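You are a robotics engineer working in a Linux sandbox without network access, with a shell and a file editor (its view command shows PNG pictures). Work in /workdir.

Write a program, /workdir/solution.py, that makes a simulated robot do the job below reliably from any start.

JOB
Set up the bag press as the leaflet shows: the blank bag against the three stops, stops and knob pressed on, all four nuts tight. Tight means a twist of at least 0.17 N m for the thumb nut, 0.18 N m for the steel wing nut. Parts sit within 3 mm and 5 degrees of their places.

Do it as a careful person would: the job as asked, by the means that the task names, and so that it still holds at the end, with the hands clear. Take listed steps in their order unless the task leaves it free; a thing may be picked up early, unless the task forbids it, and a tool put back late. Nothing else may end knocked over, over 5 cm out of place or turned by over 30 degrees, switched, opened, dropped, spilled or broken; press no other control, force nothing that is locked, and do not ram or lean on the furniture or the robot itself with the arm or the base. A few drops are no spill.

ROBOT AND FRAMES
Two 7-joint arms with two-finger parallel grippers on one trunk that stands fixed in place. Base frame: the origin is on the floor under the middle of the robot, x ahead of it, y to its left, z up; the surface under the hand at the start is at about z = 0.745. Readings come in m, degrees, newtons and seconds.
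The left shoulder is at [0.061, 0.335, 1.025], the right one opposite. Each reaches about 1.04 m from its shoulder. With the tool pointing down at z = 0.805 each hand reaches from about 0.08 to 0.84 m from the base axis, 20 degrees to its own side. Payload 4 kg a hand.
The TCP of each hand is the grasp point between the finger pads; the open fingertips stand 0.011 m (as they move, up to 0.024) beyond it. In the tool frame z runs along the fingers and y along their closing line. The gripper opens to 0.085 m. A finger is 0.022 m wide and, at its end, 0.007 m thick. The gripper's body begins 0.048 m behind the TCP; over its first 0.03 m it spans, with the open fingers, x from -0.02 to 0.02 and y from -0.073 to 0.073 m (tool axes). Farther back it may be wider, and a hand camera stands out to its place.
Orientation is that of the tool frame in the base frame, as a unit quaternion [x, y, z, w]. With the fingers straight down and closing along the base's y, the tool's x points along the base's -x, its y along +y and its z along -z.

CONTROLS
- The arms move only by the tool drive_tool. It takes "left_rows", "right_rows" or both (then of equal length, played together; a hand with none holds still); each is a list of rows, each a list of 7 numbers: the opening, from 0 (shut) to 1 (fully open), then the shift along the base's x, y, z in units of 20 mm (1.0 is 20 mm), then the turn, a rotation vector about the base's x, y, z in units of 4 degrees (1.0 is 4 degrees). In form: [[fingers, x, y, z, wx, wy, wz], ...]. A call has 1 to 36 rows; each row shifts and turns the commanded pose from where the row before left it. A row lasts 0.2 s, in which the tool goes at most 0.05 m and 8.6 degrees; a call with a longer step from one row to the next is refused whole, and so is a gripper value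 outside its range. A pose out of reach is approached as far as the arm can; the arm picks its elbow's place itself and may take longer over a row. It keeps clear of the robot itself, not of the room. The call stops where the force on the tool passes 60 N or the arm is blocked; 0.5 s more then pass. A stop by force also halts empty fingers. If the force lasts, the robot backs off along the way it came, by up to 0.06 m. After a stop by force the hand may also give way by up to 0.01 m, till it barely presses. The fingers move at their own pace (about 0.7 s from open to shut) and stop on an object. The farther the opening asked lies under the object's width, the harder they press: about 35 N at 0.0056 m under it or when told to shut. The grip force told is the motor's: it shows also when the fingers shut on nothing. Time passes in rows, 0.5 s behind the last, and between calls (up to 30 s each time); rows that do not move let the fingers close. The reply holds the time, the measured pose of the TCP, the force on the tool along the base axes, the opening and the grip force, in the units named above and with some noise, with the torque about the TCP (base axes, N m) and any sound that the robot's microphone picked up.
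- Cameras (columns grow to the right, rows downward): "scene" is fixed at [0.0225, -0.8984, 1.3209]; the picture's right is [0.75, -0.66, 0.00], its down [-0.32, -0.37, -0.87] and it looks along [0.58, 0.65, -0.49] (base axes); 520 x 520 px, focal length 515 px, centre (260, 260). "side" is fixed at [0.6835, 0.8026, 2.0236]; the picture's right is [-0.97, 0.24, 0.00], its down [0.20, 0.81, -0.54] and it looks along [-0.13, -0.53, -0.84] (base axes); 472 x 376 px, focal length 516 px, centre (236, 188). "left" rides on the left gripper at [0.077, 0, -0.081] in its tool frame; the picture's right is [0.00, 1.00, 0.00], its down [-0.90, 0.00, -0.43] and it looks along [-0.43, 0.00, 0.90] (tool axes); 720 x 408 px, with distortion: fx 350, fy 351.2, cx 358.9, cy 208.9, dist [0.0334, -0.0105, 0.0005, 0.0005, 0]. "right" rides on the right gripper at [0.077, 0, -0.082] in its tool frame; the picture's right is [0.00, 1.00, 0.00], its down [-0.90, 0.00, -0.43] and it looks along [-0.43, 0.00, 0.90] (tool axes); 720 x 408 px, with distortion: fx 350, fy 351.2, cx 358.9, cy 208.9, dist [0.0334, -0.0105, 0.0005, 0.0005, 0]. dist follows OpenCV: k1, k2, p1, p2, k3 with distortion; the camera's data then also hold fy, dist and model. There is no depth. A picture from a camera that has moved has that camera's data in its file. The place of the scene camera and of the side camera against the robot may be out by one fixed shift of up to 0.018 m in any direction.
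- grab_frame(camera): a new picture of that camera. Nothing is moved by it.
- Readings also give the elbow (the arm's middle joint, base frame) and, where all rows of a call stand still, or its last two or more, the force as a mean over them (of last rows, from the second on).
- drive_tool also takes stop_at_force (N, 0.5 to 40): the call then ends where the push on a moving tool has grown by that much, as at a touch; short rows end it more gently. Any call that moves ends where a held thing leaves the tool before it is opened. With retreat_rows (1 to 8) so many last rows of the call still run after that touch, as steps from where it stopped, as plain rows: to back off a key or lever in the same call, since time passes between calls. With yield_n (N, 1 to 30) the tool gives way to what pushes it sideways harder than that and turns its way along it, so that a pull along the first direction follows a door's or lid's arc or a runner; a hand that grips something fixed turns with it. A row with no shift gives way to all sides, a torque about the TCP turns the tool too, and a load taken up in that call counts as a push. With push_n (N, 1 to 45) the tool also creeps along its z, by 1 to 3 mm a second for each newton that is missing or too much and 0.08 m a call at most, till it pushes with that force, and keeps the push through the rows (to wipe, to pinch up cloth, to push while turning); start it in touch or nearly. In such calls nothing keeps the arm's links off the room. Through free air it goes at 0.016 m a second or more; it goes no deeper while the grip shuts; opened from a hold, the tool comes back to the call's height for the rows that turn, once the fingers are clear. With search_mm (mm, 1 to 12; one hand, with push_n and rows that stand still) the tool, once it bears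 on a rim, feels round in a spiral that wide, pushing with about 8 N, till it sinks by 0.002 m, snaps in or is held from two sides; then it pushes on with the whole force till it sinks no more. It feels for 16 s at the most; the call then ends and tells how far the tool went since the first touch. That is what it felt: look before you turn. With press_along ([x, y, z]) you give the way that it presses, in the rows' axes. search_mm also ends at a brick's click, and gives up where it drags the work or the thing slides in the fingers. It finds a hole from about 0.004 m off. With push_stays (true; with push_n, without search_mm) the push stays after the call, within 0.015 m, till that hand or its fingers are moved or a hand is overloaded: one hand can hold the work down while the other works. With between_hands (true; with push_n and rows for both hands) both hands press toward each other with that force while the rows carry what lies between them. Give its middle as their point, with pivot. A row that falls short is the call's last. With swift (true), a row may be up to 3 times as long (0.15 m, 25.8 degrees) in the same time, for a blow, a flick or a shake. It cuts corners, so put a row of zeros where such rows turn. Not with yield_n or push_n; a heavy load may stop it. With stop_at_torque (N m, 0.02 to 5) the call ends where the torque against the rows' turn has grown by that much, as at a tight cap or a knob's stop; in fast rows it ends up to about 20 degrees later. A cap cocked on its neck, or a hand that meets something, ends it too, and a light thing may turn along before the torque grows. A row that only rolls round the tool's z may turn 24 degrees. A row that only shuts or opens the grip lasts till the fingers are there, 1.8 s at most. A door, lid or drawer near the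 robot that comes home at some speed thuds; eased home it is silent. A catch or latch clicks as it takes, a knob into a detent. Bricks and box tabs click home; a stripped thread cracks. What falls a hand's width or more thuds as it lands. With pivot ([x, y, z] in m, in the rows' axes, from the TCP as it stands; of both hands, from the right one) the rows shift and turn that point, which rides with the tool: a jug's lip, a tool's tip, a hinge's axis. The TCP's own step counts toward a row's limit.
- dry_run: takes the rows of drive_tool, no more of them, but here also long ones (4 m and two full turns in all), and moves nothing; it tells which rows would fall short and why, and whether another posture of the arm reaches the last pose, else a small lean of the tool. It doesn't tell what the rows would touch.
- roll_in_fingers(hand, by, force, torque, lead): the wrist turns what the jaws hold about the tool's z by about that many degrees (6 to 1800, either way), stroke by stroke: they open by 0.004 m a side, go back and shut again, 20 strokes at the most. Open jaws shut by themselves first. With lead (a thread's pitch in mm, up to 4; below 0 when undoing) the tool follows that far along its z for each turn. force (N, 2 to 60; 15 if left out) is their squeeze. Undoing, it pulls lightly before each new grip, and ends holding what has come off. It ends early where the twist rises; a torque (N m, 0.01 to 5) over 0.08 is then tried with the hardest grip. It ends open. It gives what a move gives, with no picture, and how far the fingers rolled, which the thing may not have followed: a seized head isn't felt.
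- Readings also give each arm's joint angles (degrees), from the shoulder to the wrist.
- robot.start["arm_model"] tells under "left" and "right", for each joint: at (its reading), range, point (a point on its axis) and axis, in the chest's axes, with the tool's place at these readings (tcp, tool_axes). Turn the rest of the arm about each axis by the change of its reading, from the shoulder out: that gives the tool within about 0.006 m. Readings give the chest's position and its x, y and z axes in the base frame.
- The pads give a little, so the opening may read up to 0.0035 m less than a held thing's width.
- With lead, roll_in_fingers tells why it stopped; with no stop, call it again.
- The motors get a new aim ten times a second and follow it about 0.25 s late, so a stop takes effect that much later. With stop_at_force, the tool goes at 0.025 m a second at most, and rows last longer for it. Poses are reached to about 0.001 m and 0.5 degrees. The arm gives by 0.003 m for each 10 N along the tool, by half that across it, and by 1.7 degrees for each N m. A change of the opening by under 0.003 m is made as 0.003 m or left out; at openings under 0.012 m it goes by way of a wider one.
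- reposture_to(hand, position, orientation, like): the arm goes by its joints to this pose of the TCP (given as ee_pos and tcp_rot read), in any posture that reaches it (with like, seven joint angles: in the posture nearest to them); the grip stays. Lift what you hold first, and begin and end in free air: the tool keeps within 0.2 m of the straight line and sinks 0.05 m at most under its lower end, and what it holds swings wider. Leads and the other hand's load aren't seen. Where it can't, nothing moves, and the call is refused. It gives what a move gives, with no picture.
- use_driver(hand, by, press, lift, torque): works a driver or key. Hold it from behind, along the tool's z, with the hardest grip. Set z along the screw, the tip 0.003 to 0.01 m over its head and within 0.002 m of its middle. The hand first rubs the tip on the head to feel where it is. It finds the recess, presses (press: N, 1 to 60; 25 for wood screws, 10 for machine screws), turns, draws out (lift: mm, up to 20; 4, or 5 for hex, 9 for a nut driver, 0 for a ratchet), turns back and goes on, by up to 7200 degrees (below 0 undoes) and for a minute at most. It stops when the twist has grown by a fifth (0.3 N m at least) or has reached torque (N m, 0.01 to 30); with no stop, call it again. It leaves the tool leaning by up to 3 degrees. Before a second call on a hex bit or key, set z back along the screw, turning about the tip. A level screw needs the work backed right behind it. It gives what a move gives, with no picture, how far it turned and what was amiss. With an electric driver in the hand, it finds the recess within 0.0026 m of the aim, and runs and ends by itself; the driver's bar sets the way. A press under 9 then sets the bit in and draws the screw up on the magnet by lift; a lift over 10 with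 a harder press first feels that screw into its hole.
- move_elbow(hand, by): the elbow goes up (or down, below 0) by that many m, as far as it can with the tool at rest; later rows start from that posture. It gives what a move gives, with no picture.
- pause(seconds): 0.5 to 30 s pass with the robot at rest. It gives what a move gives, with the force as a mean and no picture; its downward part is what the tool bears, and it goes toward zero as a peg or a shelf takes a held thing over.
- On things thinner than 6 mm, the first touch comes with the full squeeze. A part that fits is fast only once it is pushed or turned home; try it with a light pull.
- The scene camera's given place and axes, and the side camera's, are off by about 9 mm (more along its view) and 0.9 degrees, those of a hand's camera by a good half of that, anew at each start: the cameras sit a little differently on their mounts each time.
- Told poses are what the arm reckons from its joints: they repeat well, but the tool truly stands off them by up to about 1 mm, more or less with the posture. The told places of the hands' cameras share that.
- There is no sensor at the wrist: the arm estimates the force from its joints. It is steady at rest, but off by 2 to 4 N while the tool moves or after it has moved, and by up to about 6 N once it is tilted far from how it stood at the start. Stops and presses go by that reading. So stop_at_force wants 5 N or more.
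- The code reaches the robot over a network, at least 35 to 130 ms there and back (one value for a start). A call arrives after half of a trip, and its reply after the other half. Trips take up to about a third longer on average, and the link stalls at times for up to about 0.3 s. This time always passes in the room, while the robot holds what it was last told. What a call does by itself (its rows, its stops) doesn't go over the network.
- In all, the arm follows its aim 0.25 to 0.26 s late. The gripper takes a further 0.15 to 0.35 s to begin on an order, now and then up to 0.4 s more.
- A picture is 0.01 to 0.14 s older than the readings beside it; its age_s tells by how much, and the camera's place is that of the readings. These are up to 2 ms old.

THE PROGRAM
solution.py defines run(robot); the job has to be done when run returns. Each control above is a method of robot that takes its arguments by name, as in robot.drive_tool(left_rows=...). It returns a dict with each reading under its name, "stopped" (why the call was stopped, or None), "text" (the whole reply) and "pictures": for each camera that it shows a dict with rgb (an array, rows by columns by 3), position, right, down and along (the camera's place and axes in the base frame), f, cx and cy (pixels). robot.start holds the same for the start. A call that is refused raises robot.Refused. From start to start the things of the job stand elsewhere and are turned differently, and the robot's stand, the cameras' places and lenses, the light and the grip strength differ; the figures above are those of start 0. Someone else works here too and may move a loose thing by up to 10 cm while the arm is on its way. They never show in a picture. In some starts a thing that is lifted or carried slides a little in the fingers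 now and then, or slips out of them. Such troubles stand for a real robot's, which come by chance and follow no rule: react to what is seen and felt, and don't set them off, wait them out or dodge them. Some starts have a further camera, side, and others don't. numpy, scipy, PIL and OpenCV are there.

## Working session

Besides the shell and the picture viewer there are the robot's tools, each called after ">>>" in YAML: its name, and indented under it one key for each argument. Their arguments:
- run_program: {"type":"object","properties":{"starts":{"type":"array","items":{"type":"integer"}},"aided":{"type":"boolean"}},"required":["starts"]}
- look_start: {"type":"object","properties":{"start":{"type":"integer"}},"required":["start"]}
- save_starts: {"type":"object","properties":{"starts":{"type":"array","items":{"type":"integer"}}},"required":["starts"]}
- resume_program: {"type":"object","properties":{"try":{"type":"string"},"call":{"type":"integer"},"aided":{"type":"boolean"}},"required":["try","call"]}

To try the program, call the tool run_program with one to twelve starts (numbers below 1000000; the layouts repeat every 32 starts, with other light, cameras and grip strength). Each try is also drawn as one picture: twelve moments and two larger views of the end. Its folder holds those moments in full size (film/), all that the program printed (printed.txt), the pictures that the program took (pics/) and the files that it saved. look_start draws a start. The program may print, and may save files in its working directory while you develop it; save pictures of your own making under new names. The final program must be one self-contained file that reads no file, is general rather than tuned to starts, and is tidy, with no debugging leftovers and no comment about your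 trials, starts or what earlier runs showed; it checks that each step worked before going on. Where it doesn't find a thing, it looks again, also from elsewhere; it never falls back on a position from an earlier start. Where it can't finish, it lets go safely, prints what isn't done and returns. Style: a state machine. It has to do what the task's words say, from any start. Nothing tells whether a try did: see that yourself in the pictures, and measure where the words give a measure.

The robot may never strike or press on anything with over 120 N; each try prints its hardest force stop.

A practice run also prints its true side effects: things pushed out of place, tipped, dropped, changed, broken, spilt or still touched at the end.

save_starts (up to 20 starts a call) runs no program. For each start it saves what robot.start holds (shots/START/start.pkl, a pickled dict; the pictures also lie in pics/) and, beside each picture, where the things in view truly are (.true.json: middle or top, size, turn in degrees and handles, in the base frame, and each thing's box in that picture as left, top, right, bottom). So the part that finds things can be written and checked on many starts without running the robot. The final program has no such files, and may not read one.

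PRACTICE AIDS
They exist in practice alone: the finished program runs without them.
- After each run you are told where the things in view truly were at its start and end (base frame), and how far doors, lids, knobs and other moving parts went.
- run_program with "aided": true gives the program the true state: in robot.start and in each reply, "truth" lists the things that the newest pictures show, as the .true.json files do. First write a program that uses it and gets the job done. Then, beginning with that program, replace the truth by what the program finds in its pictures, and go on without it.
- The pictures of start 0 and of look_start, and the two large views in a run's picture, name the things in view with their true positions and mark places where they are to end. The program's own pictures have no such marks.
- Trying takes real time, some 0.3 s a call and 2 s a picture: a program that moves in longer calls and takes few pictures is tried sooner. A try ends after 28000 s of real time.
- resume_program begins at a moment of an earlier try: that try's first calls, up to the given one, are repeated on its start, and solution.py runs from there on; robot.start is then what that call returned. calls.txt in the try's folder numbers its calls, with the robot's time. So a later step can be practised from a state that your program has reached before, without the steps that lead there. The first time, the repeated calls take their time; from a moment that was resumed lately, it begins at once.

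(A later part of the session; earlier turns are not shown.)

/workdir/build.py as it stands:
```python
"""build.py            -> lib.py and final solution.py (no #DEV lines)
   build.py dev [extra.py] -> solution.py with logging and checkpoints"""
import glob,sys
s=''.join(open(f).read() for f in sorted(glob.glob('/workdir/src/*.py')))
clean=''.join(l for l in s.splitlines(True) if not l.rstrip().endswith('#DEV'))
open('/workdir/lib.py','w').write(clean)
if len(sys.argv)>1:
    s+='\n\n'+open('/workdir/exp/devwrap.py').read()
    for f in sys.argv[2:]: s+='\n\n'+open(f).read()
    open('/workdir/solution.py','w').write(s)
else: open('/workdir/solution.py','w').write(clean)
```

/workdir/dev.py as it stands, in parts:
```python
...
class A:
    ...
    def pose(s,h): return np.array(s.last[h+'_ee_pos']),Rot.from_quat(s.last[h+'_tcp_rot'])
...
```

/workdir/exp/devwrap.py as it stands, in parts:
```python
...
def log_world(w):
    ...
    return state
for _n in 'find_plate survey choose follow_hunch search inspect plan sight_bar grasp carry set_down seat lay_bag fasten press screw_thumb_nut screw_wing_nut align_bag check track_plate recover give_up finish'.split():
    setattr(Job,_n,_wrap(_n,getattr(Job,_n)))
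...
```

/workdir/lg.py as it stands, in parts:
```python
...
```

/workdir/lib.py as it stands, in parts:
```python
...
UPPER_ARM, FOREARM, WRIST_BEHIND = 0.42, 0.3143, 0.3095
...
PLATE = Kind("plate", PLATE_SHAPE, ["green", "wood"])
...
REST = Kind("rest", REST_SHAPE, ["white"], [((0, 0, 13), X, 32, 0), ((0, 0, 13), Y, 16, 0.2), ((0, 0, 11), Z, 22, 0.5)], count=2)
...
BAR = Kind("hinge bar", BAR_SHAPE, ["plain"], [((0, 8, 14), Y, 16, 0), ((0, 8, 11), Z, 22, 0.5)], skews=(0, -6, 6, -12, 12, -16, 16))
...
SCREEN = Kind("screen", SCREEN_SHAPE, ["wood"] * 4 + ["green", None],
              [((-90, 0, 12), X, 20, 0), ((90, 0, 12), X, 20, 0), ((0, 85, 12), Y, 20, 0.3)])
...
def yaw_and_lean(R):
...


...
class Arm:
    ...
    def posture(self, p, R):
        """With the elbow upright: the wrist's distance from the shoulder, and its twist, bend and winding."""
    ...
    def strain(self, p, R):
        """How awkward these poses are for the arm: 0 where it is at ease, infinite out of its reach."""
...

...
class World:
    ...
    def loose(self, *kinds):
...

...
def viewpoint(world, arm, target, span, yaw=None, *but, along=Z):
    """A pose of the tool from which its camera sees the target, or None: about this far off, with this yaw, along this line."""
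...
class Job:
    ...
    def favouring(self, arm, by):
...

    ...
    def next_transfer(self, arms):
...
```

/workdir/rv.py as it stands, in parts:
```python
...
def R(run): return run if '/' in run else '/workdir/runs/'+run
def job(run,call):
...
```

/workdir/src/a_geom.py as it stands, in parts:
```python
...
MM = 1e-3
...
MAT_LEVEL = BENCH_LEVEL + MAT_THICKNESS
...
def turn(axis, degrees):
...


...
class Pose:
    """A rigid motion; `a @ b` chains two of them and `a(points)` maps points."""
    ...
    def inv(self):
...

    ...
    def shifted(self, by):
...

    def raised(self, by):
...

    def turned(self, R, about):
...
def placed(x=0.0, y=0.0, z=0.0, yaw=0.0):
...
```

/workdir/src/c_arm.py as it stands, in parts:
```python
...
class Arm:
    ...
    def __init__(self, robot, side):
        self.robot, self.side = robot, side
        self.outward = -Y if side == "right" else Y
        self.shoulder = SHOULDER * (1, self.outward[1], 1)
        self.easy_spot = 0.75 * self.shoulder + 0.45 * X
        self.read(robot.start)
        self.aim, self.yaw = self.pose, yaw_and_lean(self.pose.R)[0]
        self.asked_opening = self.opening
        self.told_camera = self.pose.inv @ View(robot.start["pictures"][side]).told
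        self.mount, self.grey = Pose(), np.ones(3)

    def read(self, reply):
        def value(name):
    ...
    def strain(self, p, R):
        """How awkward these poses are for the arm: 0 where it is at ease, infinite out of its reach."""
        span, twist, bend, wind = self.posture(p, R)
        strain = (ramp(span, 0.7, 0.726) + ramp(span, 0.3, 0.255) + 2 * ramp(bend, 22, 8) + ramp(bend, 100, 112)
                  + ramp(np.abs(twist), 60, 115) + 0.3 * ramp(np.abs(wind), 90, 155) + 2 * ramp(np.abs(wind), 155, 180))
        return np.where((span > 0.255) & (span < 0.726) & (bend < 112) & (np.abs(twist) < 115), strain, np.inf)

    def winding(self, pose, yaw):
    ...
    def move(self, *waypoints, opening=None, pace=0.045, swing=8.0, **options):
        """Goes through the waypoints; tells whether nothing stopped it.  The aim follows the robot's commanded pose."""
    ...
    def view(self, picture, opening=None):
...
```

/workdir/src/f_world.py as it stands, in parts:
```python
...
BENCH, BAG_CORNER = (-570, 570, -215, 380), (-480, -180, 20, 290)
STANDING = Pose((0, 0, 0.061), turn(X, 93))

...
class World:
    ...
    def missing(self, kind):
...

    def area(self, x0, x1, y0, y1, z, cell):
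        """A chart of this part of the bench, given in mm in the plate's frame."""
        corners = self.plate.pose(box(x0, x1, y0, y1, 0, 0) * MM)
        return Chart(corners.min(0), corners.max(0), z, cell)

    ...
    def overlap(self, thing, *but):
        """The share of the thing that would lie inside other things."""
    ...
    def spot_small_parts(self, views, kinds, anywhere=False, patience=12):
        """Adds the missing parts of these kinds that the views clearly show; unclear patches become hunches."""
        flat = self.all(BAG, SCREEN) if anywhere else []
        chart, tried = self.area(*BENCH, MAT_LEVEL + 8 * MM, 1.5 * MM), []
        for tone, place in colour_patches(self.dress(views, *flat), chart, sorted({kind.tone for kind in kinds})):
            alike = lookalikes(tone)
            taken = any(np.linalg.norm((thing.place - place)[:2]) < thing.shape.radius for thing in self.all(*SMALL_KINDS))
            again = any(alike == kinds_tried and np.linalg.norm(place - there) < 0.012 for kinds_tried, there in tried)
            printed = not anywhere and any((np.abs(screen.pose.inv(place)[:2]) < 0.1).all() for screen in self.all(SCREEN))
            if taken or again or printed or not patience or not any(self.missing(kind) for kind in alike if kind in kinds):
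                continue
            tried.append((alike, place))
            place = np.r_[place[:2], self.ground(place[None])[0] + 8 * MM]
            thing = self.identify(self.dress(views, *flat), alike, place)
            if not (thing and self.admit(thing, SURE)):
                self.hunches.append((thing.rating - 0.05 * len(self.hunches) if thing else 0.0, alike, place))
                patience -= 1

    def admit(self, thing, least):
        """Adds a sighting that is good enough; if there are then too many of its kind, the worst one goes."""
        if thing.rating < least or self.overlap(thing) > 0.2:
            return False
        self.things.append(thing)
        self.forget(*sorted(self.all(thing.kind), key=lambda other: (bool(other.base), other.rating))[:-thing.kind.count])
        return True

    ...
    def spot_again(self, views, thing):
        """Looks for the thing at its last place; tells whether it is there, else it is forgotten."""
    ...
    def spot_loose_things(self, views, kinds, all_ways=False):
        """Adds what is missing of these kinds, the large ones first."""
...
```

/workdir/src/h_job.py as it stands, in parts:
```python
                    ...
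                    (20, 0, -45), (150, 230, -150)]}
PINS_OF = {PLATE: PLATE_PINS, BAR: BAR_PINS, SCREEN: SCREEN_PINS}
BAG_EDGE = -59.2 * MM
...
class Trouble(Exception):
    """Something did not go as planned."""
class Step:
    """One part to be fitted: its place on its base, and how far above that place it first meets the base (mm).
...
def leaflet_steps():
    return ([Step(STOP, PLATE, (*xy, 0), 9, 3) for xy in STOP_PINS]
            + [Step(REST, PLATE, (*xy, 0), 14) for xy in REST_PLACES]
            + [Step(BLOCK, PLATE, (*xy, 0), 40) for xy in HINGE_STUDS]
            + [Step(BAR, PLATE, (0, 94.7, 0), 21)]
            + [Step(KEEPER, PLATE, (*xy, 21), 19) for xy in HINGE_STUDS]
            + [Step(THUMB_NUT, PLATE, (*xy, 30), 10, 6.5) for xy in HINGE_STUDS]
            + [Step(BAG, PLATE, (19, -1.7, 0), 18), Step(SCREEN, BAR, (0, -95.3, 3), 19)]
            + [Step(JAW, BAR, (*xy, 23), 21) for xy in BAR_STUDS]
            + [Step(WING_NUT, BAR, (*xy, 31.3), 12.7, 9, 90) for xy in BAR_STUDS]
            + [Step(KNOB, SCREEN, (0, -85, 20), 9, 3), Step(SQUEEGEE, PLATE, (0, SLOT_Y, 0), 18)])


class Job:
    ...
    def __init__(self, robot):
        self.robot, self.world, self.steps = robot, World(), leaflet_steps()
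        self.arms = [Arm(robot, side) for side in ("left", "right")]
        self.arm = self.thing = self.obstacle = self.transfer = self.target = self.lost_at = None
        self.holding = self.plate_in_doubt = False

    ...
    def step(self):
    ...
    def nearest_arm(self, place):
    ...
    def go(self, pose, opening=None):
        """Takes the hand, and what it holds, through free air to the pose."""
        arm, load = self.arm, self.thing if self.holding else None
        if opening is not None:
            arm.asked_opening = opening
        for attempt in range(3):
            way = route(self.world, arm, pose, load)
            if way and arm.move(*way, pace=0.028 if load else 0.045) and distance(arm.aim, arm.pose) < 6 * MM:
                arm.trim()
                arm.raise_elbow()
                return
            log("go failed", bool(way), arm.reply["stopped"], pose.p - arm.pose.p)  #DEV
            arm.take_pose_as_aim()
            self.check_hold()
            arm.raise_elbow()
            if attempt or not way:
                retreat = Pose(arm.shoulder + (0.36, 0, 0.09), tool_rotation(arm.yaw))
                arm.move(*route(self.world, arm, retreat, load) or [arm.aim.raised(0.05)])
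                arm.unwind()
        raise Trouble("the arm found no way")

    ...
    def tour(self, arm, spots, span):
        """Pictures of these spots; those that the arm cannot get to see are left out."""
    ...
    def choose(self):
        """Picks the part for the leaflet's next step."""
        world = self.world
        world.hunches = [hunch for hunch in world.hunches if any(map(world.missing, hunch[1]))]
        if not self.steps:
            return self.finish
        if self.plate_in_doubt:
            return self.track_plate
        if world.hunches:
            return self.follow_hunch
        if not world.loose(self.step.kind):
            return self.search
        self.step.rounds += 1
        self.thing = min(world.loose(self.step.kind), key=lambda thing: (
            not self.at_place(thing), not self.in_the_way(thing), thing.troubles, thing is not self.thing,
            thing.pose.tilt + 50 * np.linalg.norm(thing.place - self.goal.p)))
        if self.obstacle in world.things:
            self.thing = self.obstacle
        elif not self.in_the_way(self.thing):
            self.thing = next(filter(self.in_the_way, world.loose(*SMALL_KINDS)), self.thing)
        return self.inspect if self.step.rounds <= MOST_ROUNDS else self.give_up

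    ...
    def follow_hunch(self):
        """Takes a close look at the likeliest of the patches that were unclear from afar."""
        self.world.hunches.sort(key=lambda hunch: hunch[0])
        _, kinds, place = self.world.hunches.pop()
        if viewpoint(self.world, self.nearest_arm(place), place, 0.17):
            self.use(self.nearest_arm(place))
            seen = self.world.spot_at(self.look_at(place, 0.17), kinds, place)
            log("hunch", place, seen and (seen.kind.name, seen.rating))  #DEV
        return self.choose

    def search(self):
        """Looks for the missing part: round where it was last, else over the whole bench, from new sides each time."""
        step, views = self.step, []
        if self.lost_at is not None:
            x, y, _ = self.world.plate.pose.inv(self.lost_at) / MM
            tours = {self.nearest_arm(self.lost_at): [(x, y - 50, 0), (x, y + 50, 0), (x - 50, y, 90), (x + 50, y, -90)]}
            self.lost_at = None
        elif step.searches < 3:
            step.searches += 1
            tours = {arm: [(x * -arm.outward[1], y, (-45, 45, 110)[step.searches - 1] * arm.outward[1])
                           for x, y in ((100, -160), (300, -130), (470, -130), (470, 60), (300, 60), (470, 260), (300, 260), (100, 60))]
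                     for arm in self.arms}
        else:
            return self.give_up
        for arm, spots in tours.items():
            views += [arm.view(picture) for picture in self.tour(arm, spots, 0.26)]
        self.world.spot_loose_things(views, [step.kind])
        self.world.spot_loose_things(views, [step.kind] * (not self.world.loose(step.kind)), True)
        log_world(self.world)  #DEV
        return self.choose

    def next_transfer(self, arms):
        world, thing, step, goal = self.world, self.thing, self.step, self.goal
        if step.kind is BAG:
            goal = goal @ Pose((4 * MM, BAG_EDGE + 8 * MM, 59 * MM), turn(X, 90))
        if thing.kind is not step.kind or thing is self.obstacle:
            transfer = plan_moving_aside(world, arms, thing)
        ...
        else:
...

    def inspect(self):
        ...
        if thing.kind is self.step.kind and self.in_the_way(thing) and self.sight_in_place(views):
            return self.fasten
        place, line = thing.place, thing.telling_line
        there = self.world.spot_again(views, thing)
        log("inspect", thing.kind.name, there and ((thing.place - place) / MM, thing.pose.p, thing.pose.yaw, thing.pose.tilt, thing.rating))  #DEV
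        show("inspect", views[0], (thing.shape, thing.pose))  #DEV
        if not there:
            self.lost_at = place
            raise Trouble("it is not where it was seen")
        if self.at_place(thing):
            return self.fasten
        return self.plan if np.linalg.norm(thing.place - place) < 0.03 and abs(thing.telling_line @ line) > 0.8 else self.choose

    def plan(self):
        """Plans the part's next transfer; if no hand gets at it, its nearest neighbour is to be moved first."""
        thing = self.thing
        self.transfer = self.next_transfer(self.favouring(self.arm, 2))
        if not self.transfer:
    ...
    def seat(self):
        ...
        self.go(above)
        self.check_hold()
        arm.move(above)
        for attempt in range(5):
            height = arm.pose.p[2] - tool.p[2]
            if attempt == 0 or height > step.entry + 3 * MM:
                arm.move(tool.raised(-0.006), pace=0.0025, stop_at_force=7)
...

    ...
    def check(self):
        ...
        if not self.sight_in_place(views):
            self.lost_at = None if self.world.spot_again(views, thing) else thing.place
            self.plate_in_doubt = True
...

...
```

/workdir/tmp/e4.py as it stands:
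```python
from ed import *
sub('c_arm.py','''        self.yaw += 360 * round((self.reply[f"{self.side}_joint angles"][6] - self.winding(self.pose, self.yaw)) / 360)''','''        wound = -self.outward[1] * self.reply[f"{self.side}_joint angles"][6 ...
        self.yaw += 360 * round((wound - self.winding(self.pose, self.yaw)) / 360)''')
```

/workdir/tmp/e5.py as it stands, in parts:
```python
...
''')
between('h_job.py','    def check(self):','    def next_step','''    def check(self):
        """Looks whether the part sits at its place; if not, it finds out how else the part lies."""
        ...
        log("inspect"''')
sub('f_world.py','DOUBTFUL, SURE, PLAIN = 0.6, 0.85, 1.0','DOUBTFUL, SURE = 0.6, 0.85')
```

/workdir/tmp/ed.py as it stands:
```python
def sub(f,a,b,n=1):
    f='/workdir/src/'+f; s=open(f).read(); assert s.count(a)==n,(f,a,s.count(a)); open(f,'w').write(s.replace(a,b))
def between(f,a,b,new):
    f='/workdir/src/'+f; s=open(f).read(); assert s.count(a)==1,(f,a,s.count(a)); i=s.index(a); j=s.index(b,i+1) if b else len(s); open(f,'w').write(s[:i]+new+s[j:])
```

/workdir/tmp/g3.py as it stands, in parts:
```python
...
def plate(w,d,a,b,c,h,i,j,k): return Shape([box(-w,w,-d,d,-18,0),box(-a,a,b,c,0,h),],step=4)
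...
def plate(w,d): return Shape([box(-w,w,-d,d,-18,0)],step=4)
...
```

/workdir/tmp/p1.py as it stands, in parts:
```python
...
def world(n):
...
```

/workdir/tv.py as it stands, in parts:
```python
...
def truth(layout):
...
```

```bash
cd /workdir; cat tmp/s2.py; python3 tmp/s2.py 030; for d in runs/030_*; do echo == $d; grep -A7 '^seat screen' $d/log.txt | grep -v '^[cf]' | cut -c1-150; done
```

```text
import re,glob,sys,collections,numpy as np
np.set_printoptions(precision=1,suppress=True)
D=collections.defaultdict(list)
for f in sorted(sum([glob.glob(f'/workdir/runs/{n}_*/log.txt') for n in sys.argv[1:]],[])):
    cur=None
    for l in open(f):
        m=re.match(r'(\w+) (.*?) ?#(\d+)',l)
        if m:
            if m[1]=='seat': cur={'seat':[],'kind':m[2],'run':f.split('/')[-2][-7:]+'#'+m[3]}; D[m[2]].append(cur)
            elif m[1] in('choose','recover'): cur=None
            continue
        m=re.match(r'\s+(seat|in place) \[([^\]]*)\]',l)
        if m and cur is not None:
            v=np.array(m[2].split(),float)
            if m[1]=='seat': cur['seat'].append(v)
            else: cur['place']=v
for k,cs in D.items():
    cs=[c for c in cs if c['seat']]
    P=np.array([c['place'] for c in cs if 'place' in c]); F=np.array([c['seat'][-1] for c in cs])
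    print(k,len(cs),'attempts',collections.Counter(len(c['seat']) for c in cs).most_common(),'end',np.median(F,0),F.std(0),'place',np.median(P,0) if len(P) else '',P.std(0) if len(P) else '')
    print('    first stops:',' '.join(f"{c['seat'][0][2]:.0f}" for c in cs))
rest 15 attempts [(1, 11), (2, 4)] end [0.2 0.2 0. ] [0.6 0.8 0.6] place [-0.5 -0.1 -1.1] [0.8 1.  0.5]
    first stops: 2 14 0 0 0 0 -0 14 0 -0 -0 0 14 0 -2
hinge block 14 attempts [(2, 7), (1, 7)] end [0.5 0.  0. ] [0.9 1.2 0.2] place [-0.8  0.2 -0.8] [0.7 1.2 0.5]
    first stops: 40 40 0 0 0 40 40 40 0 40 -0 -0 0 39
hinge bar 7 attempts [(2, 5), (4, 1), (3, 1)] end [-2.2 -1.  -0.5] [0.8 1.2 1.1] place [-1.9 -1.  -0.6] [0.7 1.9 0.7]
    first stops: 15 11 11 8 17 10 16
screen 9 attempts [(2, 8), (3, 1)] end [ 1.   2.7 -1.9] [1.  2.5 0.8] place [ 0.7  1.2 -1. ] [0.9 1.6 3.6]
    first stops: 16 5 12 7 8 8 8 4 4
jaw 15 attempts [(2, 8), (1, 6), (5, 1)] end [ 0.6 -0.5  0.3] [1.1 5.6 0.4] place [-1.1 -0.8  0.1] [1.2 2.3 1. ]
    first stops: 21 21 1 22 0 22 1 1 21 21 22 1 21 0 21
wing nut 8 attempts [(2, 8)] end [-0.5 -1.4  6.2] [1.3 1.4 0.3] place [ 0.  -0.1 -0.2] [0.8 1.1 0.7]
    first stops: 12 12 12 13 12 12 12 12
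knob 2 attempts [(1, 1), (2, 1)] end [ 0.  -1.3  0.9] [0.6 1.  0.1] place [-1.   0.5 -0.8] [0.1 0.1 0.4]
    first stops: 1 9
squeegee 2 attempts [(2, 1), (1, 1)] end [-0.  -1.9  0.1] [0.1 1.9 0.2] place [-0.9 -0.5 -0.6] [0.3 1.1 0.1]
    first stops: 2 -0
== runs/030_start128
seat screen #219 t441 v42 left
   seat [0.014 -1.096 15.7] [0.01 0.303 -0.329] [2.2 -0.4 -1.9] stopped in row 9 (left hand): the force on the too
   seat [0.414 0.104 7.3] [0.213 1.105 0.254] [1.3 0.2 -0.2] stopped in row 2 (left hand): it sank and bears ag
   seat [3.2 0.804 -2.5] [0.453 -0.04 0.035] [-0.9 1.1 2.7] stopped in row 2 (left hand): it sank and bears ag
   in place [2.0 0.374 -1.086] [-0.062 -0.33 0.192] 0.758
== runs/030_start129
seat screen #177 t351 v37 left
   seat [0.58 -0.362 5.1] [-1.03 0.479 0.039] [0.2 -0.4 0.6] stopped in row 13 (left hand): the force on the to
   seat [0.98 -2.8 -0.602] [0.798 -1.816 -0.076] [0.1 -0.1 -0.4] stopped in row 2 (left hand): it sank and bears ag
   in place [0.548 -0.956 -0.256] [-0.112 0.618 -0.404] 0.768
inspect jaw #187 t366 v38 left
== runs/030_start130
seat screen #238 t461 v45 right
   seat [-0.357 -0.217 11.6] [0.228 0.582 -0.172] [0.3 -1.3 0.7] stopped in row 10 (right hand): the force on the t
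   seat [1.443 1.383 -3.2] [0.806 0.468 0.28] [1.2 -0.5 1.7] stopped in row 2 (right hand): it sank and bears a
   in place [-0.065 -0.259 -1.845] [0.187 0.083 0.086] 0.76
inspect jaw #248 t480 v46 right
== runs/030_start132
== runs/030_start133
seat screen #189 t351 v40 left
   seat [0.108 0.568 7.2] [-0.231 0.463 0.108] [-3.1 1.6 0.1] stopped in row 13 (left hand): the force on the to
   seat [1.008 3.1 -2.8] [-1.372 -3.9 -0.925] [-0.7 2.3 -0.8] stopped in row 2 (left hand): it sank and bears ag
   in place [0.731 2.6 -1.426] [0.213 -0.074 -0.958] 0.774
track_plate jaw #199 t368 v41 left
== runs/030_start142
seat screen #194 t374 v39 left
   seat [-0.07 -0.187 7.6] [-0 0.464 -0.158] [-0.9 1.5 -0.2] stopped in row 13 (left hand): the force on the to
   seat [0.53 4.3 -1.878] [-6.5 -1.615 -0.388] [0.1 0.3 0.2] stopped in row 2 (left hand): it sank and bears ag
   in place [-0.149 1.472 8.2] [0.181 5.7 -0.747] 0.753
   TROUBLE it does not sit at its place
recover screen #204 t392 v40 left
--
seat screen #220 t418 v46 left
   seat [-0.048 0.347 7.8] [-0.23 0.463 0.07] [-0.4 1 0.5] stopped in row 12 (left hand): the force on the to
   seat [0.952 4.3 -1.665] [-6.4 -5.4 -0.981] [-2.2 1.3 0.9] stopped in row 2 (left hand): it sank and bears ag
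   in place [2.4 2.5 7.0] [-0.435 5.7 -1.336] 0.573
   TROUBLE it does not sit at its place
recover screen #230 t435 v47 left
--
seat screen #272 t519 v57 left
   seat [0.499 -0.143 7.5] [-0.224 0.409 0.214] [-0.2 2.5 -0.7] stopped in row 12 (left hand): the force on the to
   seat [0.399 2.7 -2.9] [-2.7 -7.3 -0.218] [0.7 1.4 -0.8] stopped in row 2 (left hand): it sank and bears ag
   in place [0.677 1.852 -1.023] [0.102 -0.083 -0.472] 0.719
inspect jaw #282 t537 v58 left
== runs/030_start149
seat screen #170 t316 v36 left
   seat [0.468 -0.256 3.6] [-0.231 -0.45 0.261] [0.2 -0.3 -0.4] stopped in row 15 (left hand): the force on the to
   seat [0.268 -2.4 -1.79] [-0.227 1.383 0.261] [1.5 0.2 0.8] stopped in row 2 (left hand): it sank and bears ag
   in place [-0.423 -2.7 -1.046] [-0.153 -0.045 0.334] 0.792
track_plate jaw #180 t331 v37 left
== runs/030_start151
seat screen #282 t492 v53 right
   seat [0.121 0.364 4.5] [-0.114 -0.11 0.049] [-2.0 -1.3 -0.4] stopped in row 14 (right hand): the force on the t
   seat [-0.579 3.4 -1.891] [0.343 0.922 -0.066] [-1.9 -1.4 -0.2] stopped in row 2 (right hand): it sank and bears a
   in place [0.742 1.21 -0.803] [-0.212 1.078 0.048] 0.627
inspect jaw #292 t508 v54 right
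```

```bash
cd /workdir; ls runs/030_start129 | grep -v '^v[0-9]\|^ck_' ; ls runs/030_start129/film; for d in runs/030_*; do echo == $d; grep -A12 '^carry hinge bar' $d/log.txt | grep  'base\|seat \[\|in place' | cut -c1-110; grep -A4 '^sight_bar' $d/log.txt | grep base; done; cat shots/0/pics/000_side.true.json | head -c 1500
```

```text
calls.txt
film
film.png
log.txt
pics
printed.txt
solution.py
00_0s.png
01_29s.png
02_68s.png
03_127s.png
04_169s.png
05_217s.png
06_307s.png
07_381s.png
08_479s.png
09_594s.png
10_823s.png
11_953s.png
== runs/030_start128
   base [-0.047 0.477 -0.001] 0.476
   seat [0.172 0.005 15.0] [0.286 0.063 -0.022] [0 0.9 -2.2] stopped in row 10 (left hand): the force on the t
   seat [-6.9 1.305 11.2] [-0.038 -1.303 1.075] [2.6 -0.6 -2.1] stopped in row 2 (left hand): it sank and bear
   seat [-5.6 -0.395 5.3] [-0.529 -0.622 1.422] [1.3 0.1 -2.3] stopped in row 2 (left hand): it sank and bears
   seat [-1.828 -1.195 -1.336] [-2.5 -0.258 0.007] [1.4 1.3 -0.8] stopped in row 2 (left hand): it sank and be
   in place [-2.5 -0.561 -0.564] [-0.348 0.032 -0.002] 0.836
   base [0.544 -0.408 0.001] 0.688
== runs/030_start129
   base [1.202 1.913 -0] 0.767
   seat [-0.246 -0.368 11.1] [-0.052 -0.076 0.029] [-0.7 0 -2.3] stopped in row 11 (left hand): the force on t
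   seat [-2.4 -0.968 -0.182] [-0.136 0.008 0.107] [-0.4 -0.5 -0.7] stopped in row 2 (left hand): it sank and b
   in place [-0.445 -1.028 0.307] [0.093 0.101 -0.313] 0.842
   base [-0.519 0.53 -0.002] 0.632
== runs/030_start130
   in place [-1.165 0.3 1.363] [-1.409 0.131 1.404] 0.118
   base [0.54 -0.288 -0] 0.468
   seat [0.364 0.696 10.9] [-0.262 -0.082 -0.14] [-0.3 -0.8 -1.2] stopped in row 11 (right hand): the force on
   seat [-1.136 -1.104 4.7] [0.062 -0.082 -0.14] [0.5 0.1 -0.5] stopped in row 2 (right hand): it sank and bea
   seat [-2.0 -2.5 0.004] [1.602 -0.161 0.022] [2.4 1.9 -0.5] stopped in row 2 (right hand): it sank and bears
   in place [-2.1 -2.6 -1.371] [-0.325 0.715 -0.081] 0.808
   base [0.249 -1.076 -0] 0.497
== runs/030_start132
== runs/030_start133
   base [0.189 -0.024 -0] 0.709
   seat [0.543 -0.053 8.1] [-0.14 -0.073 0.091] [-1.5 2.2 -0.9] stopped in row 12 (left hand): the force on th
   seat [-2.7 -1.053 -3.2] [0.997 0.095 0.157] [-1.2 1.3 -1.1] stopped in row 2 (left hand): it sank and bears
   in place [-0.813 -1.219 -1.137] [0.393 1.2 0.144] 0.807
   base [-0.606 -0.391 0.001] 0.636
== runs/030_start142
   base [0.091 -0.067 -0.003] 0.701
   seat [0.275 -0.55 17.1] [-0.019 -0.203 -0.332] [-0.7 1.7 -1.6] stopped in row 10 (left hand): the force on 
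   seat [-0.325 1.75 0.344] [1.609 0.342 0.089] [-1.2 -0.3 -1.4] stopped in row 2 (left hand): it sank and bea
   in place [-1.91 1.638 0.802] [0.448 0.311 0.356] 0.787
   base [-0.496 0.231 -0.002] 0.511
   base [-0.256 0.682 0] 0.65
   base [-0.016 0.379 -0.004] 0.555
== runs/030_start149
   base [0.286 1.587 -0.003] 0.71
   seat [-0.311 -0.445 10.0] [0.226 -0.093 -0.019] [1.5 0.2 -2.8] stopped in row 12 (left hand): the force on 
   seat [-3.0 -0.245 -0.754] [-0.26 0.07 -0.026] [0.3 -0.3 -3.1] stopped in row 2 (left hand): it sank and bea
   in place [-1.337 3.0 -0.664] [-0.062 0.449 -0.119] 0.869
   base [-0.814 -1.858 -0.002] 0.645
== runs/030_start151
   base [-0.25 0.735 -0.001] 0.705
   seat [0.502 0.571 16.2] [0.222 -0.091 0.062] [-2.0 -0.5 -3.8] stopped in row 9 (right hand): the force on t
   seat [-2.2 -0.829 -0.504] [0.715 0.084 0.015] [-1.6 -0.4 -1.9] stopped in row 2 (right hand): it sank and b
   in place [-1.856 -2.1 0.134] [0.417 0.595 0.055] 0.66
   base [-0.096 -1.193 -0.002] 0.588
{"time_s": 0.0, "things": [{"name": "screen rest", "centre": [0.611, -0.254, 0.765], "size": [0.032, 0.033, 0.022], "yaw": 60.0, "tilt": 0, "foot_top_z": [0.754, 0.776], "box": [173, 117, 186, 131]}, {"name": "screen rest", "centre": [0.49, -0.466, 0.765], "size": [0.032, 0.033, 0.022], "yaw": -176.0, "tilt": 0, "foot_top_z": [0.754, 0.776], "box": [197, 67, 209, 77]}, {"name": "hinge block", "centre": [0.827, -0.33, 0.764], "size": [0.024, 0.056, 0.021], "yaw": 106.0, "tilt": 0, "foot_top_z": [0.754, 0.775], "box": [105, 111, 118, 122]}, {"name": "hinge block", "centre": [0.693, -0.301, 0.764], "size": [0.024, 0.056, 0.021], "yaw": 83.0, "tilt": 0, "foot_top_z": [0.754, 0.775], "box": [142, 112, 160, 124]}, {"name": "hinge bar", "centre": [0.688, 0.282, 0.776], "size": [0.258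, 0.036, 0.044], "yaw": -90.0, "tilt": 0, "foot_top_z": [0.754, 0.798], "box": [173, 242, 204, 336]}, {"name": "hinge keeper", "centre": [0.814, -0.412, 0.758], "size": [0.024, 0.056, 0.009], "yaw": 20.0, "tilt": 0, "foot_top_z": [0.754, 0.763], "box": [102, 93, 116, 108]}, {"name": "hinge keeper", "centre": [0.66, -0.431, 0.758], "size": [0.024, 0.056, 0.009], "yaw": -90.0, "tilt": 0, "foot_top_z": [0.754, 0.763], "box": [146, 83, 164, 93]}, {"name": "flat paper bag", "centre": [0.754, 0.29, 0.815], "size": [0.29, 0.115, 0.001], "yaw": -90.0, "tilt": 93, "foot_top_z": [0.758, 0.873], "box": [150, 226, 173, 351]}, {"name": "small printing screen", "centre": [0.523, 0.371, 0.768], "size": [0.2, 0.19, 0.02
```

```bash
cd /workdir; python3 lg.py 030_start132 'inspect rest' 45; python3 lg.py 030_start133 'grasp wing nut' 14
```

```text
>inspect rest #92 t215 v1 right
inspect rest ([0.497 -1.049 1.26] [0.663 -0.436 0.754] 3.2 0 1.245)
>plan rest #96 t220 v2 right
transfer right final 0.446 w 16.0 pick [0.663 -0.436 0.783] 3.2 [0 0 0] put [0.342 0.002 0.801] -89.9 [0 0 0]
>grasp rest #96 t220 v2 right
pregrasp [0.66 0.47 -0.00] [-0.00 0 0.03] (153.6 190.3) 0.79
gripped 0.01 0.01 [-0.09 -0.21 -0.08]
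>carry rest #102 t229 v3 right
held ([-0.66 -0.01 0.00] [0 -0.01 -0.00]) ([-1.56 -0.04 0.9] [-0.00 -0.77 -0.00]) (0.77 0.84)
base [0.49 0.23 0] 0.67
pins [0.18 0.59 0] 0.67
>seat rest #104 t235 v6 right
seat [-0.25 0.30 -0.10] [-0.15 -0.16 0.05] [0.2 0.4 1.7] stopped in row 13 (right hand): the force on the t
>check rest #109 t243 v6 right
in place [-0.29 0.65 -0.90] [0.20 0.05 0.09] 0.80
>search rest #113 t246 v7 right
plate's pins [-6.5 17.8 20.1] -89.9 0 0
leaflet's easel [39.7 282.1 113.0] -90.0 0.04 0
bag's stand [-318.8 160.5 -7.5] -89.9 0 0
bag [-318.9 156.9 41.4] -89.9 93.6 0.91
screen [-347.9 -84.0 -4.1] -99.4 0.08 0.84
squeegee [311.0 150.4 15.0] -89.8 1.03 0.69
holder [310.6 150.8 -9.5] 90.0 0.58 1.09
hinge bar [-333.1 257.4 4.0] 78.2 0.35 0.94
jaw [352.1 -17.0 -14.0] -90.1 12.6 1.28
jaw [414.1 -17.1 -13.7] -90.1 12.8 1.23
knob [410.1 -150.5 -6.1] -4.3 2.3 1.18
keeper [361.2 53.9 -13.7] -48.2 0.15 1.38
hinge block [277.2 64.2 -8.5] -90.1 0.27 1.34
thumb nut [228.5 -94.0 -11.0] -2.7 0.36 1.29
keeper [452.5 126.3 -14.2] 24.4 1.30 1.26
stop [197.4 -137.9 -10.4] -0.08 0.72 1.17
hinge block [187.3 132.3 -8.0] -112.0 0.36 1.32
thumb nut [272.8 -78.8 -11.0] -1.07 1.14 1.24
stop [323.6 -204.7 -18.8] -1.30 90.1 1.12
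stop [276.5 -136.0 -11.0] -0.83 1.00 1.07
wing nut [323.0 -88.4 -12.3] -66.5 89.3 0.91
wing nut [440.7 -78.0 -12.1] -22.5 90.4 1.01
rest [-83.0 -95.2 11.0] -89.9 0 1.24
rest [-432.1 -214.5 -6.9] -89.1 123.1 0.95
plate [0.446 -0.081 0.772] -89.9 hunches ((0.531 white [-111.0 -215.8]) (0.27 white [129.0 -187.8]) (0.605 white [-324.0 -215.4]) (0.226 white [154.5 -216.3]) (0.16 white [52.5 -216.1]) (0.105 white [
>grasp wing nut #262 t478 v55 right
pregrasp [-0.61 0.04 0] [0 0 0.37] (103.3 162.3) 0.62
STOPPED stopped in row 1 (right hand): the force on the tool passed its limit at 60 N (the readings are from after the stop)
gripped 0.03 0.03 [0.61 0.56 1.56]
>carry wing nut #268 t490 v56 right
MISS [2.3 1.42 1.71] [0.26 0.39 -0.13] [-0.2 0.8 -0.5] stops so far: 1, the hardest at 60 N
held ([-1.10 0.00 0] [0 0 0]) ([-1.70 0.04 0.7] [0.00 1.47 -0.00]) (0.49 0.51)
>set_down wing nut #272 t504 v57 right
set down [-0.22 0.13 0.14] None
>inspect wing nut #276 t508 v57 right
inspect wing nut ([-1.18 -2.7 -1.667] [0.585 -0.459 0.754] 156.6 0 1.137)
>plan wing nut #280 t513 v58 right
```

```bash
cd /workdir; python3 lg.py 030_start132 'plate \[0.446 -0.081 0.772\] -89.9 hunches ..0.531' 50; python3 lg.py 030_start133 'inspect wing nut' 8; grep -i rest shots/4/pics/000_side.true.json | tr '}' '\n' | grep rest
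```

```text
plate [0.446 -0.081 0.772] -89.9 hunches ((0.531 white [-111.0 -215.8]) (0.27 white [129.0 -187.8]) (0.605 white [-324.0 -215.4]) (0.226 white [154.5 -216.3]) (0.16 white [52.5 -216.1]) (0.105 white [
>inspect rest #149 t294 v7 right
MISS [25.5 -45.9 5.7] [3.7 1.60 -10.5] [0.9 0 0.8]
go failed True None [-0.02 0.04 -0.00]
MISS [25.9 -46.0 6.5] [3.9 1.71 -10.7] [0.3 0.5 0.1]
go failed True None [-0.02 0.04 -0.00]
reposture_to None
MISS [16.9 -58.1 22.5] [5.0 1.76 -14.2] [0.5 0.7 1.2]
go failed True None [-0.01 0.05 -0.02]
reposture_to None
TROUBLE the arm found no way
>recover rest #158 t347 v7 right
>inspect rest #158 t347 v7 right
MISS [18.0 -59.4 23.1] [4.9 1.63 -14.5] [0.3 -1.2 0.7]
go failed True None [-0.01 0.05 -0.02]
MISS [18.0 -59.4 23.2] [5.0 1.63 -14.5] [0.6 -0.5 0.6]
go failed True None [-0.01 0.05 -0.02]
reposture_to None
MISS [16.3 -58.0 21.9] [4.7 1.65 -14.3] [0.6 -0.9 2.2]
go failed True None [-0.01 0.05 -0.02]
reposture_to None
TROUBLE the arm found no way
>recover rest #167 t391 v7 right
>track_plate rest #167 t391 v7 right
plate [0.144 1.385 0] -0.228 (1.063)
>inspect rest #171 t396 v7 right
MISS [28.6 -49.5 17.9] [5.8 2.1 -17.8] [0.3 -1.2 0.9]
go failed True None [-0.02 0.05 -0.01]
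MISS [28.4 -49.6 18.4] [5.8 2.1 -17.9] [0.3 -1 1.2]
go failed True None [-0.02 0.05 -0.01]
reposture_to None
MISS [17.0 -57.6 22.5] [4.8 1.42 -14.0] [1.4 0.1 0.7]
go failed True None [-0.01 0.05 -0.02]
reposture_to None
TROUBLE the arm found no way
>recover rest #181 t440 v7 right
>inspect rest #181 t440 v7 right
MISS [17.6 -59.4 22.9] [4.9 1.52 -14.5] [1.3 0.4 1]
>inspect wing nut #251 t444 v53 right
inspect wing nut False
TROUBLE it is not where it was seen
>recover wing nut #256 t457 v54 left
>inspect wing nut #256 t457 v54 left
inspect wing nut ([0.153 -0.811 0.426] [0.441 -0.54 0.761] -115.6 90.0 0.925)
{"time_s": 0.0, "things": [{"name": "screen rest", "centre": [0.662, -0.426, 0.765], "size": [0.032, 0.033, 0.022], "yaw": 3.0, "tilt": 0, "foot_top_z": [0.754, 0.776], "box": [385, 252, 415, 271]
, {"name": "screen rest", "centre": [0.26, -0.208, 0.765], "size": [0.032, 0.033, 0.022], "yaw": 101.0, "tilt": 0, "foot_top_z": [0.754, 0.776], "box": [122, 233, 146, 255]
```

```bash
cd /workdir; cat > tmp/q5.py <<'E'
from rv import *
run='030_start132'
j=job(run,149)
th=[t for t in j.world.loose(REST)][0]; print(th.place)
for a in j.arms:
    j.thing=th
    tr=j.next_transfer(j.favouring(j.arm,.3))
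    print(tr.arm.side, tr.cost)
    yaw=yaw_and_lean((tr.start@tr.take).R)[0]
    p=viewpoint(j.world,tr.arm,th.place,.15+th.shape.radius,yaw,th)
    print(p.p,yaw_and_lean(p.R),tr.arm.posture(p.p,p.R),tr.arm.strain(p.p,p.R), p.p-WRIST_BEHIND*p.R[:,2])
    break
import collections
D=collections.defaultdict(list)
from tv import truth
for n in range(32):
    T=truth(n); bag=[t for t in T if 'paper bag' in t['name']][0]; P=placed(bag['centre'][0]-.159,bag['centre'][1]-.32,.772,-90)
    for t in T: D[t['name']].append((n,t['tilt'],*np.round(P.inv(t['centre'])*1e3).astype(int),t['centre'][0]))
for k,v in D.items():
    v=np.array(v); print(k,len(v),sorted(collections.Counter(v[:,1].astype(int).tolist()).items()),'x',v[:,2].min(),v[:,2].max(),'y',v[:,3].min(),v[:,3].max(),'minx',v[:,5].min())
E
./py tmp/q5.py
```

```text
[0.23 0.35 0.77]
right 2.5805248922949238
[0.22 0.35 0.85] (-180.0, array([  0., -20.,   0.])) (array(0.7), np.float64(-20.416529473485802), np.float64(77.80578160524297), np.float64(90.2788319200935)) 0.001286916554277669 [0.11 0.35 1.14]
screen rest 64 [(0, 56), (15, 1), (18, 1), (23, 1), (24, 2), (25, 1), (90, 2)] x 73.0 499.0 y -194.0 230.0 minx 0.26
hinge block 64 [(0, 61), (17, 2), (32, 1)] x 94.0 479.0 y -196.0 254.0 minx 0.299
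hinge bar 32 [(0, 32)] x -408.0 -204.0 y -5.0 259.0 minx 0.538
hinge keeper 64 [(0, 62), (20, 1), (25, 1)] x 175.0 475.0 y -194.0 252.0 minx 0.351
flat paper bag 32 [(93, 32)] x -320.0 -320.0 y 159.0 159.0 minx 0.604
small printing screen 32 [(0, 32)] x -406.0 -265.0 y -98.0 -48.0 minx 0.363
clamp jaw 64 [(13, 64)] x 352.0 414.0 y -16.0 -16.0 minx 0.429
small squeegee 32 [(0, 30), (90, 2)] x 232.0 515.0 y -90.0 247.0 minx 0.405
register stop 96 [(0, 95), (88, 1)] x 188.0 435.0 y -204.0 -95.0 minx 0.241
thumb nut 32 [(0, 32)] x 190.0 269.0 y -118.0 -34.0 minx 0.352
```

```bash
cd /workdir; cat > tmp/e1.py <<'E'
from ed import *
# shunned poses, other shoulder
sub('c_arm.py','''        self.mount, self.grey = Pose(), np.ones(3)
''','''        self.mount, self.grey = Pose(), np.ones(3)
        self.missed = []
''')
sub('c_arm.py','''        return np.where((span > 0.255) & (span < 0.726) & (bend < 112) & (np.abs(twist) < 115), strain, np.inf)
''','''        for pose in self.missed:
            strain = strain + 8 * (np.linalg.norm(p - pose.p, axis=-1) < 0.06) * ((R * pose.R).sum((-2, -1)) > 2.7)
        apart = np.linalg.norm((p - WRIST_BEHIND * R[..., 2] - self.shoulder * (1, -1, 1))[..., :2], axis=-1)
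        return np.where((span > 0.255) & (span < 0.726) & (bend < 112) & (np.abs(twist) < 115) & (apart > 0.21), strain, np.inf)
''')
sub('h_job.py','''        raise Trouble("the arm found no way")''','''        arm.missed.append(pose)
        raise Trouble("the arm found no way")''')
# bench limit
sub('f_world.py','''        if thing.rating < least or self.overlap(thing) > 0.2:''','''        if thing.rating < least or self.overlap(thing) > 0.2 or self.mat.pose.inv(thing.place)[1] < BENCH_FRONT:''')
sub('f_world.py','''STANDING = ''','''BENCH_FRONT = -0.306
STANDING = ''')
# lost things
sub('h_job.py','self.target = self.lost_at = None','self.target = self.lost = None')
between('h_job.py','''        world.hunches = [hunch for hunch in world.hunches if any(map(world.missing, hunch[1]))]
''','''        self.step.rounds += 1''','''        if not self.steps:
            return self.finish
        if self.plate_in_doubt:
            return self.track_plate
        if self.lost:
            return self.search_nearby
        if world.open_hunches():
            return self.follow_hunch
        if not world.loose(self.step.kind):
            return self.search
''')
sub('f_world.py','''    def area(self, x0''','''    def open_hunches(self):
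        """The unclear patches that could be a part that is still missing."""
        return [hunch for hunch in self.hunches if any(map(self.missing, hunch[1]))]

    def area(self, x0''')
between('h_job.py','''        self.world.hunches.sort(key=lambda hunch: hunch[0])''','''        if viewpoint(self.world, self.nearest_arm(place), place, 0.17):''','''        _, kinds, place = hunch = max(self.world.open_hunches(), key=lambda hunch: hunch[0])
        self.world.hunches = [other for other in self.world.hunches if other is not hunch]
''')
between('h_job.py','''    def search(self):''','''    def next_transfer''','''    def look_for(self, kind, tours):
        views = [arm.view(picture) for arm, spots in tours.items() for picture in self.tour(arm, spots, 0.26)]
        self.world.hunches = []
        for all_ways in (False, True):
            self.world.spot_loose_things(views, [kind], all_ways)
        log_world(self.world)  #DEV
        return self.choose

    def search_nearby(self):
        """Looks for a lost part round where it was last."""
        thing, self.lost = self.lost, None
        x, y, _ = self.world.plate.pose.inv(thing.place) / MM
        return self.look_for(thing.kind, {self.nearest_arm(thing.place): [(x, y - 50, 0), (x, y + 50, 0), (x - 50, y, 90), (x + 50, y, -90)]})

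    def search(self):
        """Looks for the missing part over the whole bench, from new sides each time."""
        if self.step.searches == len(SEARCH_YAWS):
            return self.give_up
        yaw = SEARCH_YAWS[self.step.searches]
        self.step.searches += 1
        return self.look_for(self.step.kind, {arm: [(x * -arm.outward[1], y, yaw * arm.outward[1]) for x, y in SEARCH_SPOTS] for arm in self.arms})

''')
sub('h_job.py','''PINS_OF =''','''SEARCH_SPOTS = [(100, -160), (300, -130), (470, -130), (470, 60), (300, 60), (470, 260), (300, 260), (100, 60)]
SEARCH_YAWS = [-45, 45, 110]
PINS_OF =''')
sub('h_job.py','''            self.lost_at = place
''','''            self.lost = thing
''')
sub('h_job.py','''self.lost_at = None if self.world.spot_again(views, thing) else thing.place''','''self.lost = None if self.world.spot_again(views, thing) else thing''')
# screen lead-in, drift limit
sub('h_job.py','Step(BAR, PLATE, (0, 94.7, 0), 21)','Step(BAR, PLATE, (0, 95, 0), 21)')
sub('h_job.py','''        arm.move(above)
        for attempt in range(5):''','''        arm.move(above)
        if step.kind is SCREEN:
            tool = self.lead_in(tool)
        for attempt in range(5):''')
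sub('h_job.py','''                return self.fasten
        raise Trouble("it does not go down")
''','''                return self.fasten
            if np.linalg.norm((arm.pose.p - tool.p)[:2]) > 8 * MM:
                break
        raise Trouble("it does not go down")

    def lead_in(self, tool):
        """Brings the screen in with its far edge low, till it nudges the bar back; returns the tool's pose for seating it."""
        across, away = self.target.R[:, 0], self.target.R[:, 1]
        tilted = tool.turned(turn(across, -4.5), self.target((0, 0.095, 0)))
        self.arm.move(tilted.shifted(0.022 * Z - 3 * MM * away), pace=0.004, swing=1.5)
        if not self.arm.move(tilted.shifted(0.012 * Z - 3 * MM * away), pace=0.003, stop_at_force=8):
            raise Trouble("it meets something on its way in")
        tool = tool.shifted(MM * away)
        self.arm.move(tilted.shifted(0.012 * Z + MM * away), tool.raised(0.012), pace=0.002, swing=1.5)
        return tool
''')
E
(cd tmp; python3 e1.py); sed -i 's/follow_hunch search inspect/follow_hunch search search_nearby inspect/' exp/devwrap.py; echo '{"real":1500,"troubles":4,"only":["stop","bag"]}' > tmp/conf.json; python3 build.py dev; ./py -c "import lib" 2>&1 | tail -3; cat py; grep -n lost_at src/*.py
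```

```text
#!/bin/bash
rm -f /workdir/tmp/a.png
PYTHONPATH=$PYTHONPATH:/workdir:/workdir/src OMP_NUM_THREADS=1 OPENBLAS_NUM_THREADS=1 exec python3 "$@"
```

```bash
cd /workdir; cat > tmp/e1.py <<'E'
from ed import *
sub('f_world.py','''        chart, tried = self.area(*BENCH, MAT_LEVEL + 8 * MM, 1.5 * MM), []''','''        chart, tried = self.area(*BENCH, MAT_LEVEL + 8 * MM, 1.5 * MM), [hunch[1:] for hunch in self.hunches]''')
sub('f_world.py','''np.linalg.norm(place - there) < 0.012''','''np.linalg.norm((place - there)[:2]) < 0.012''')
E
(cd tmp; python3 e1.py); python3 build.py dev
```

```text
(no output)
```

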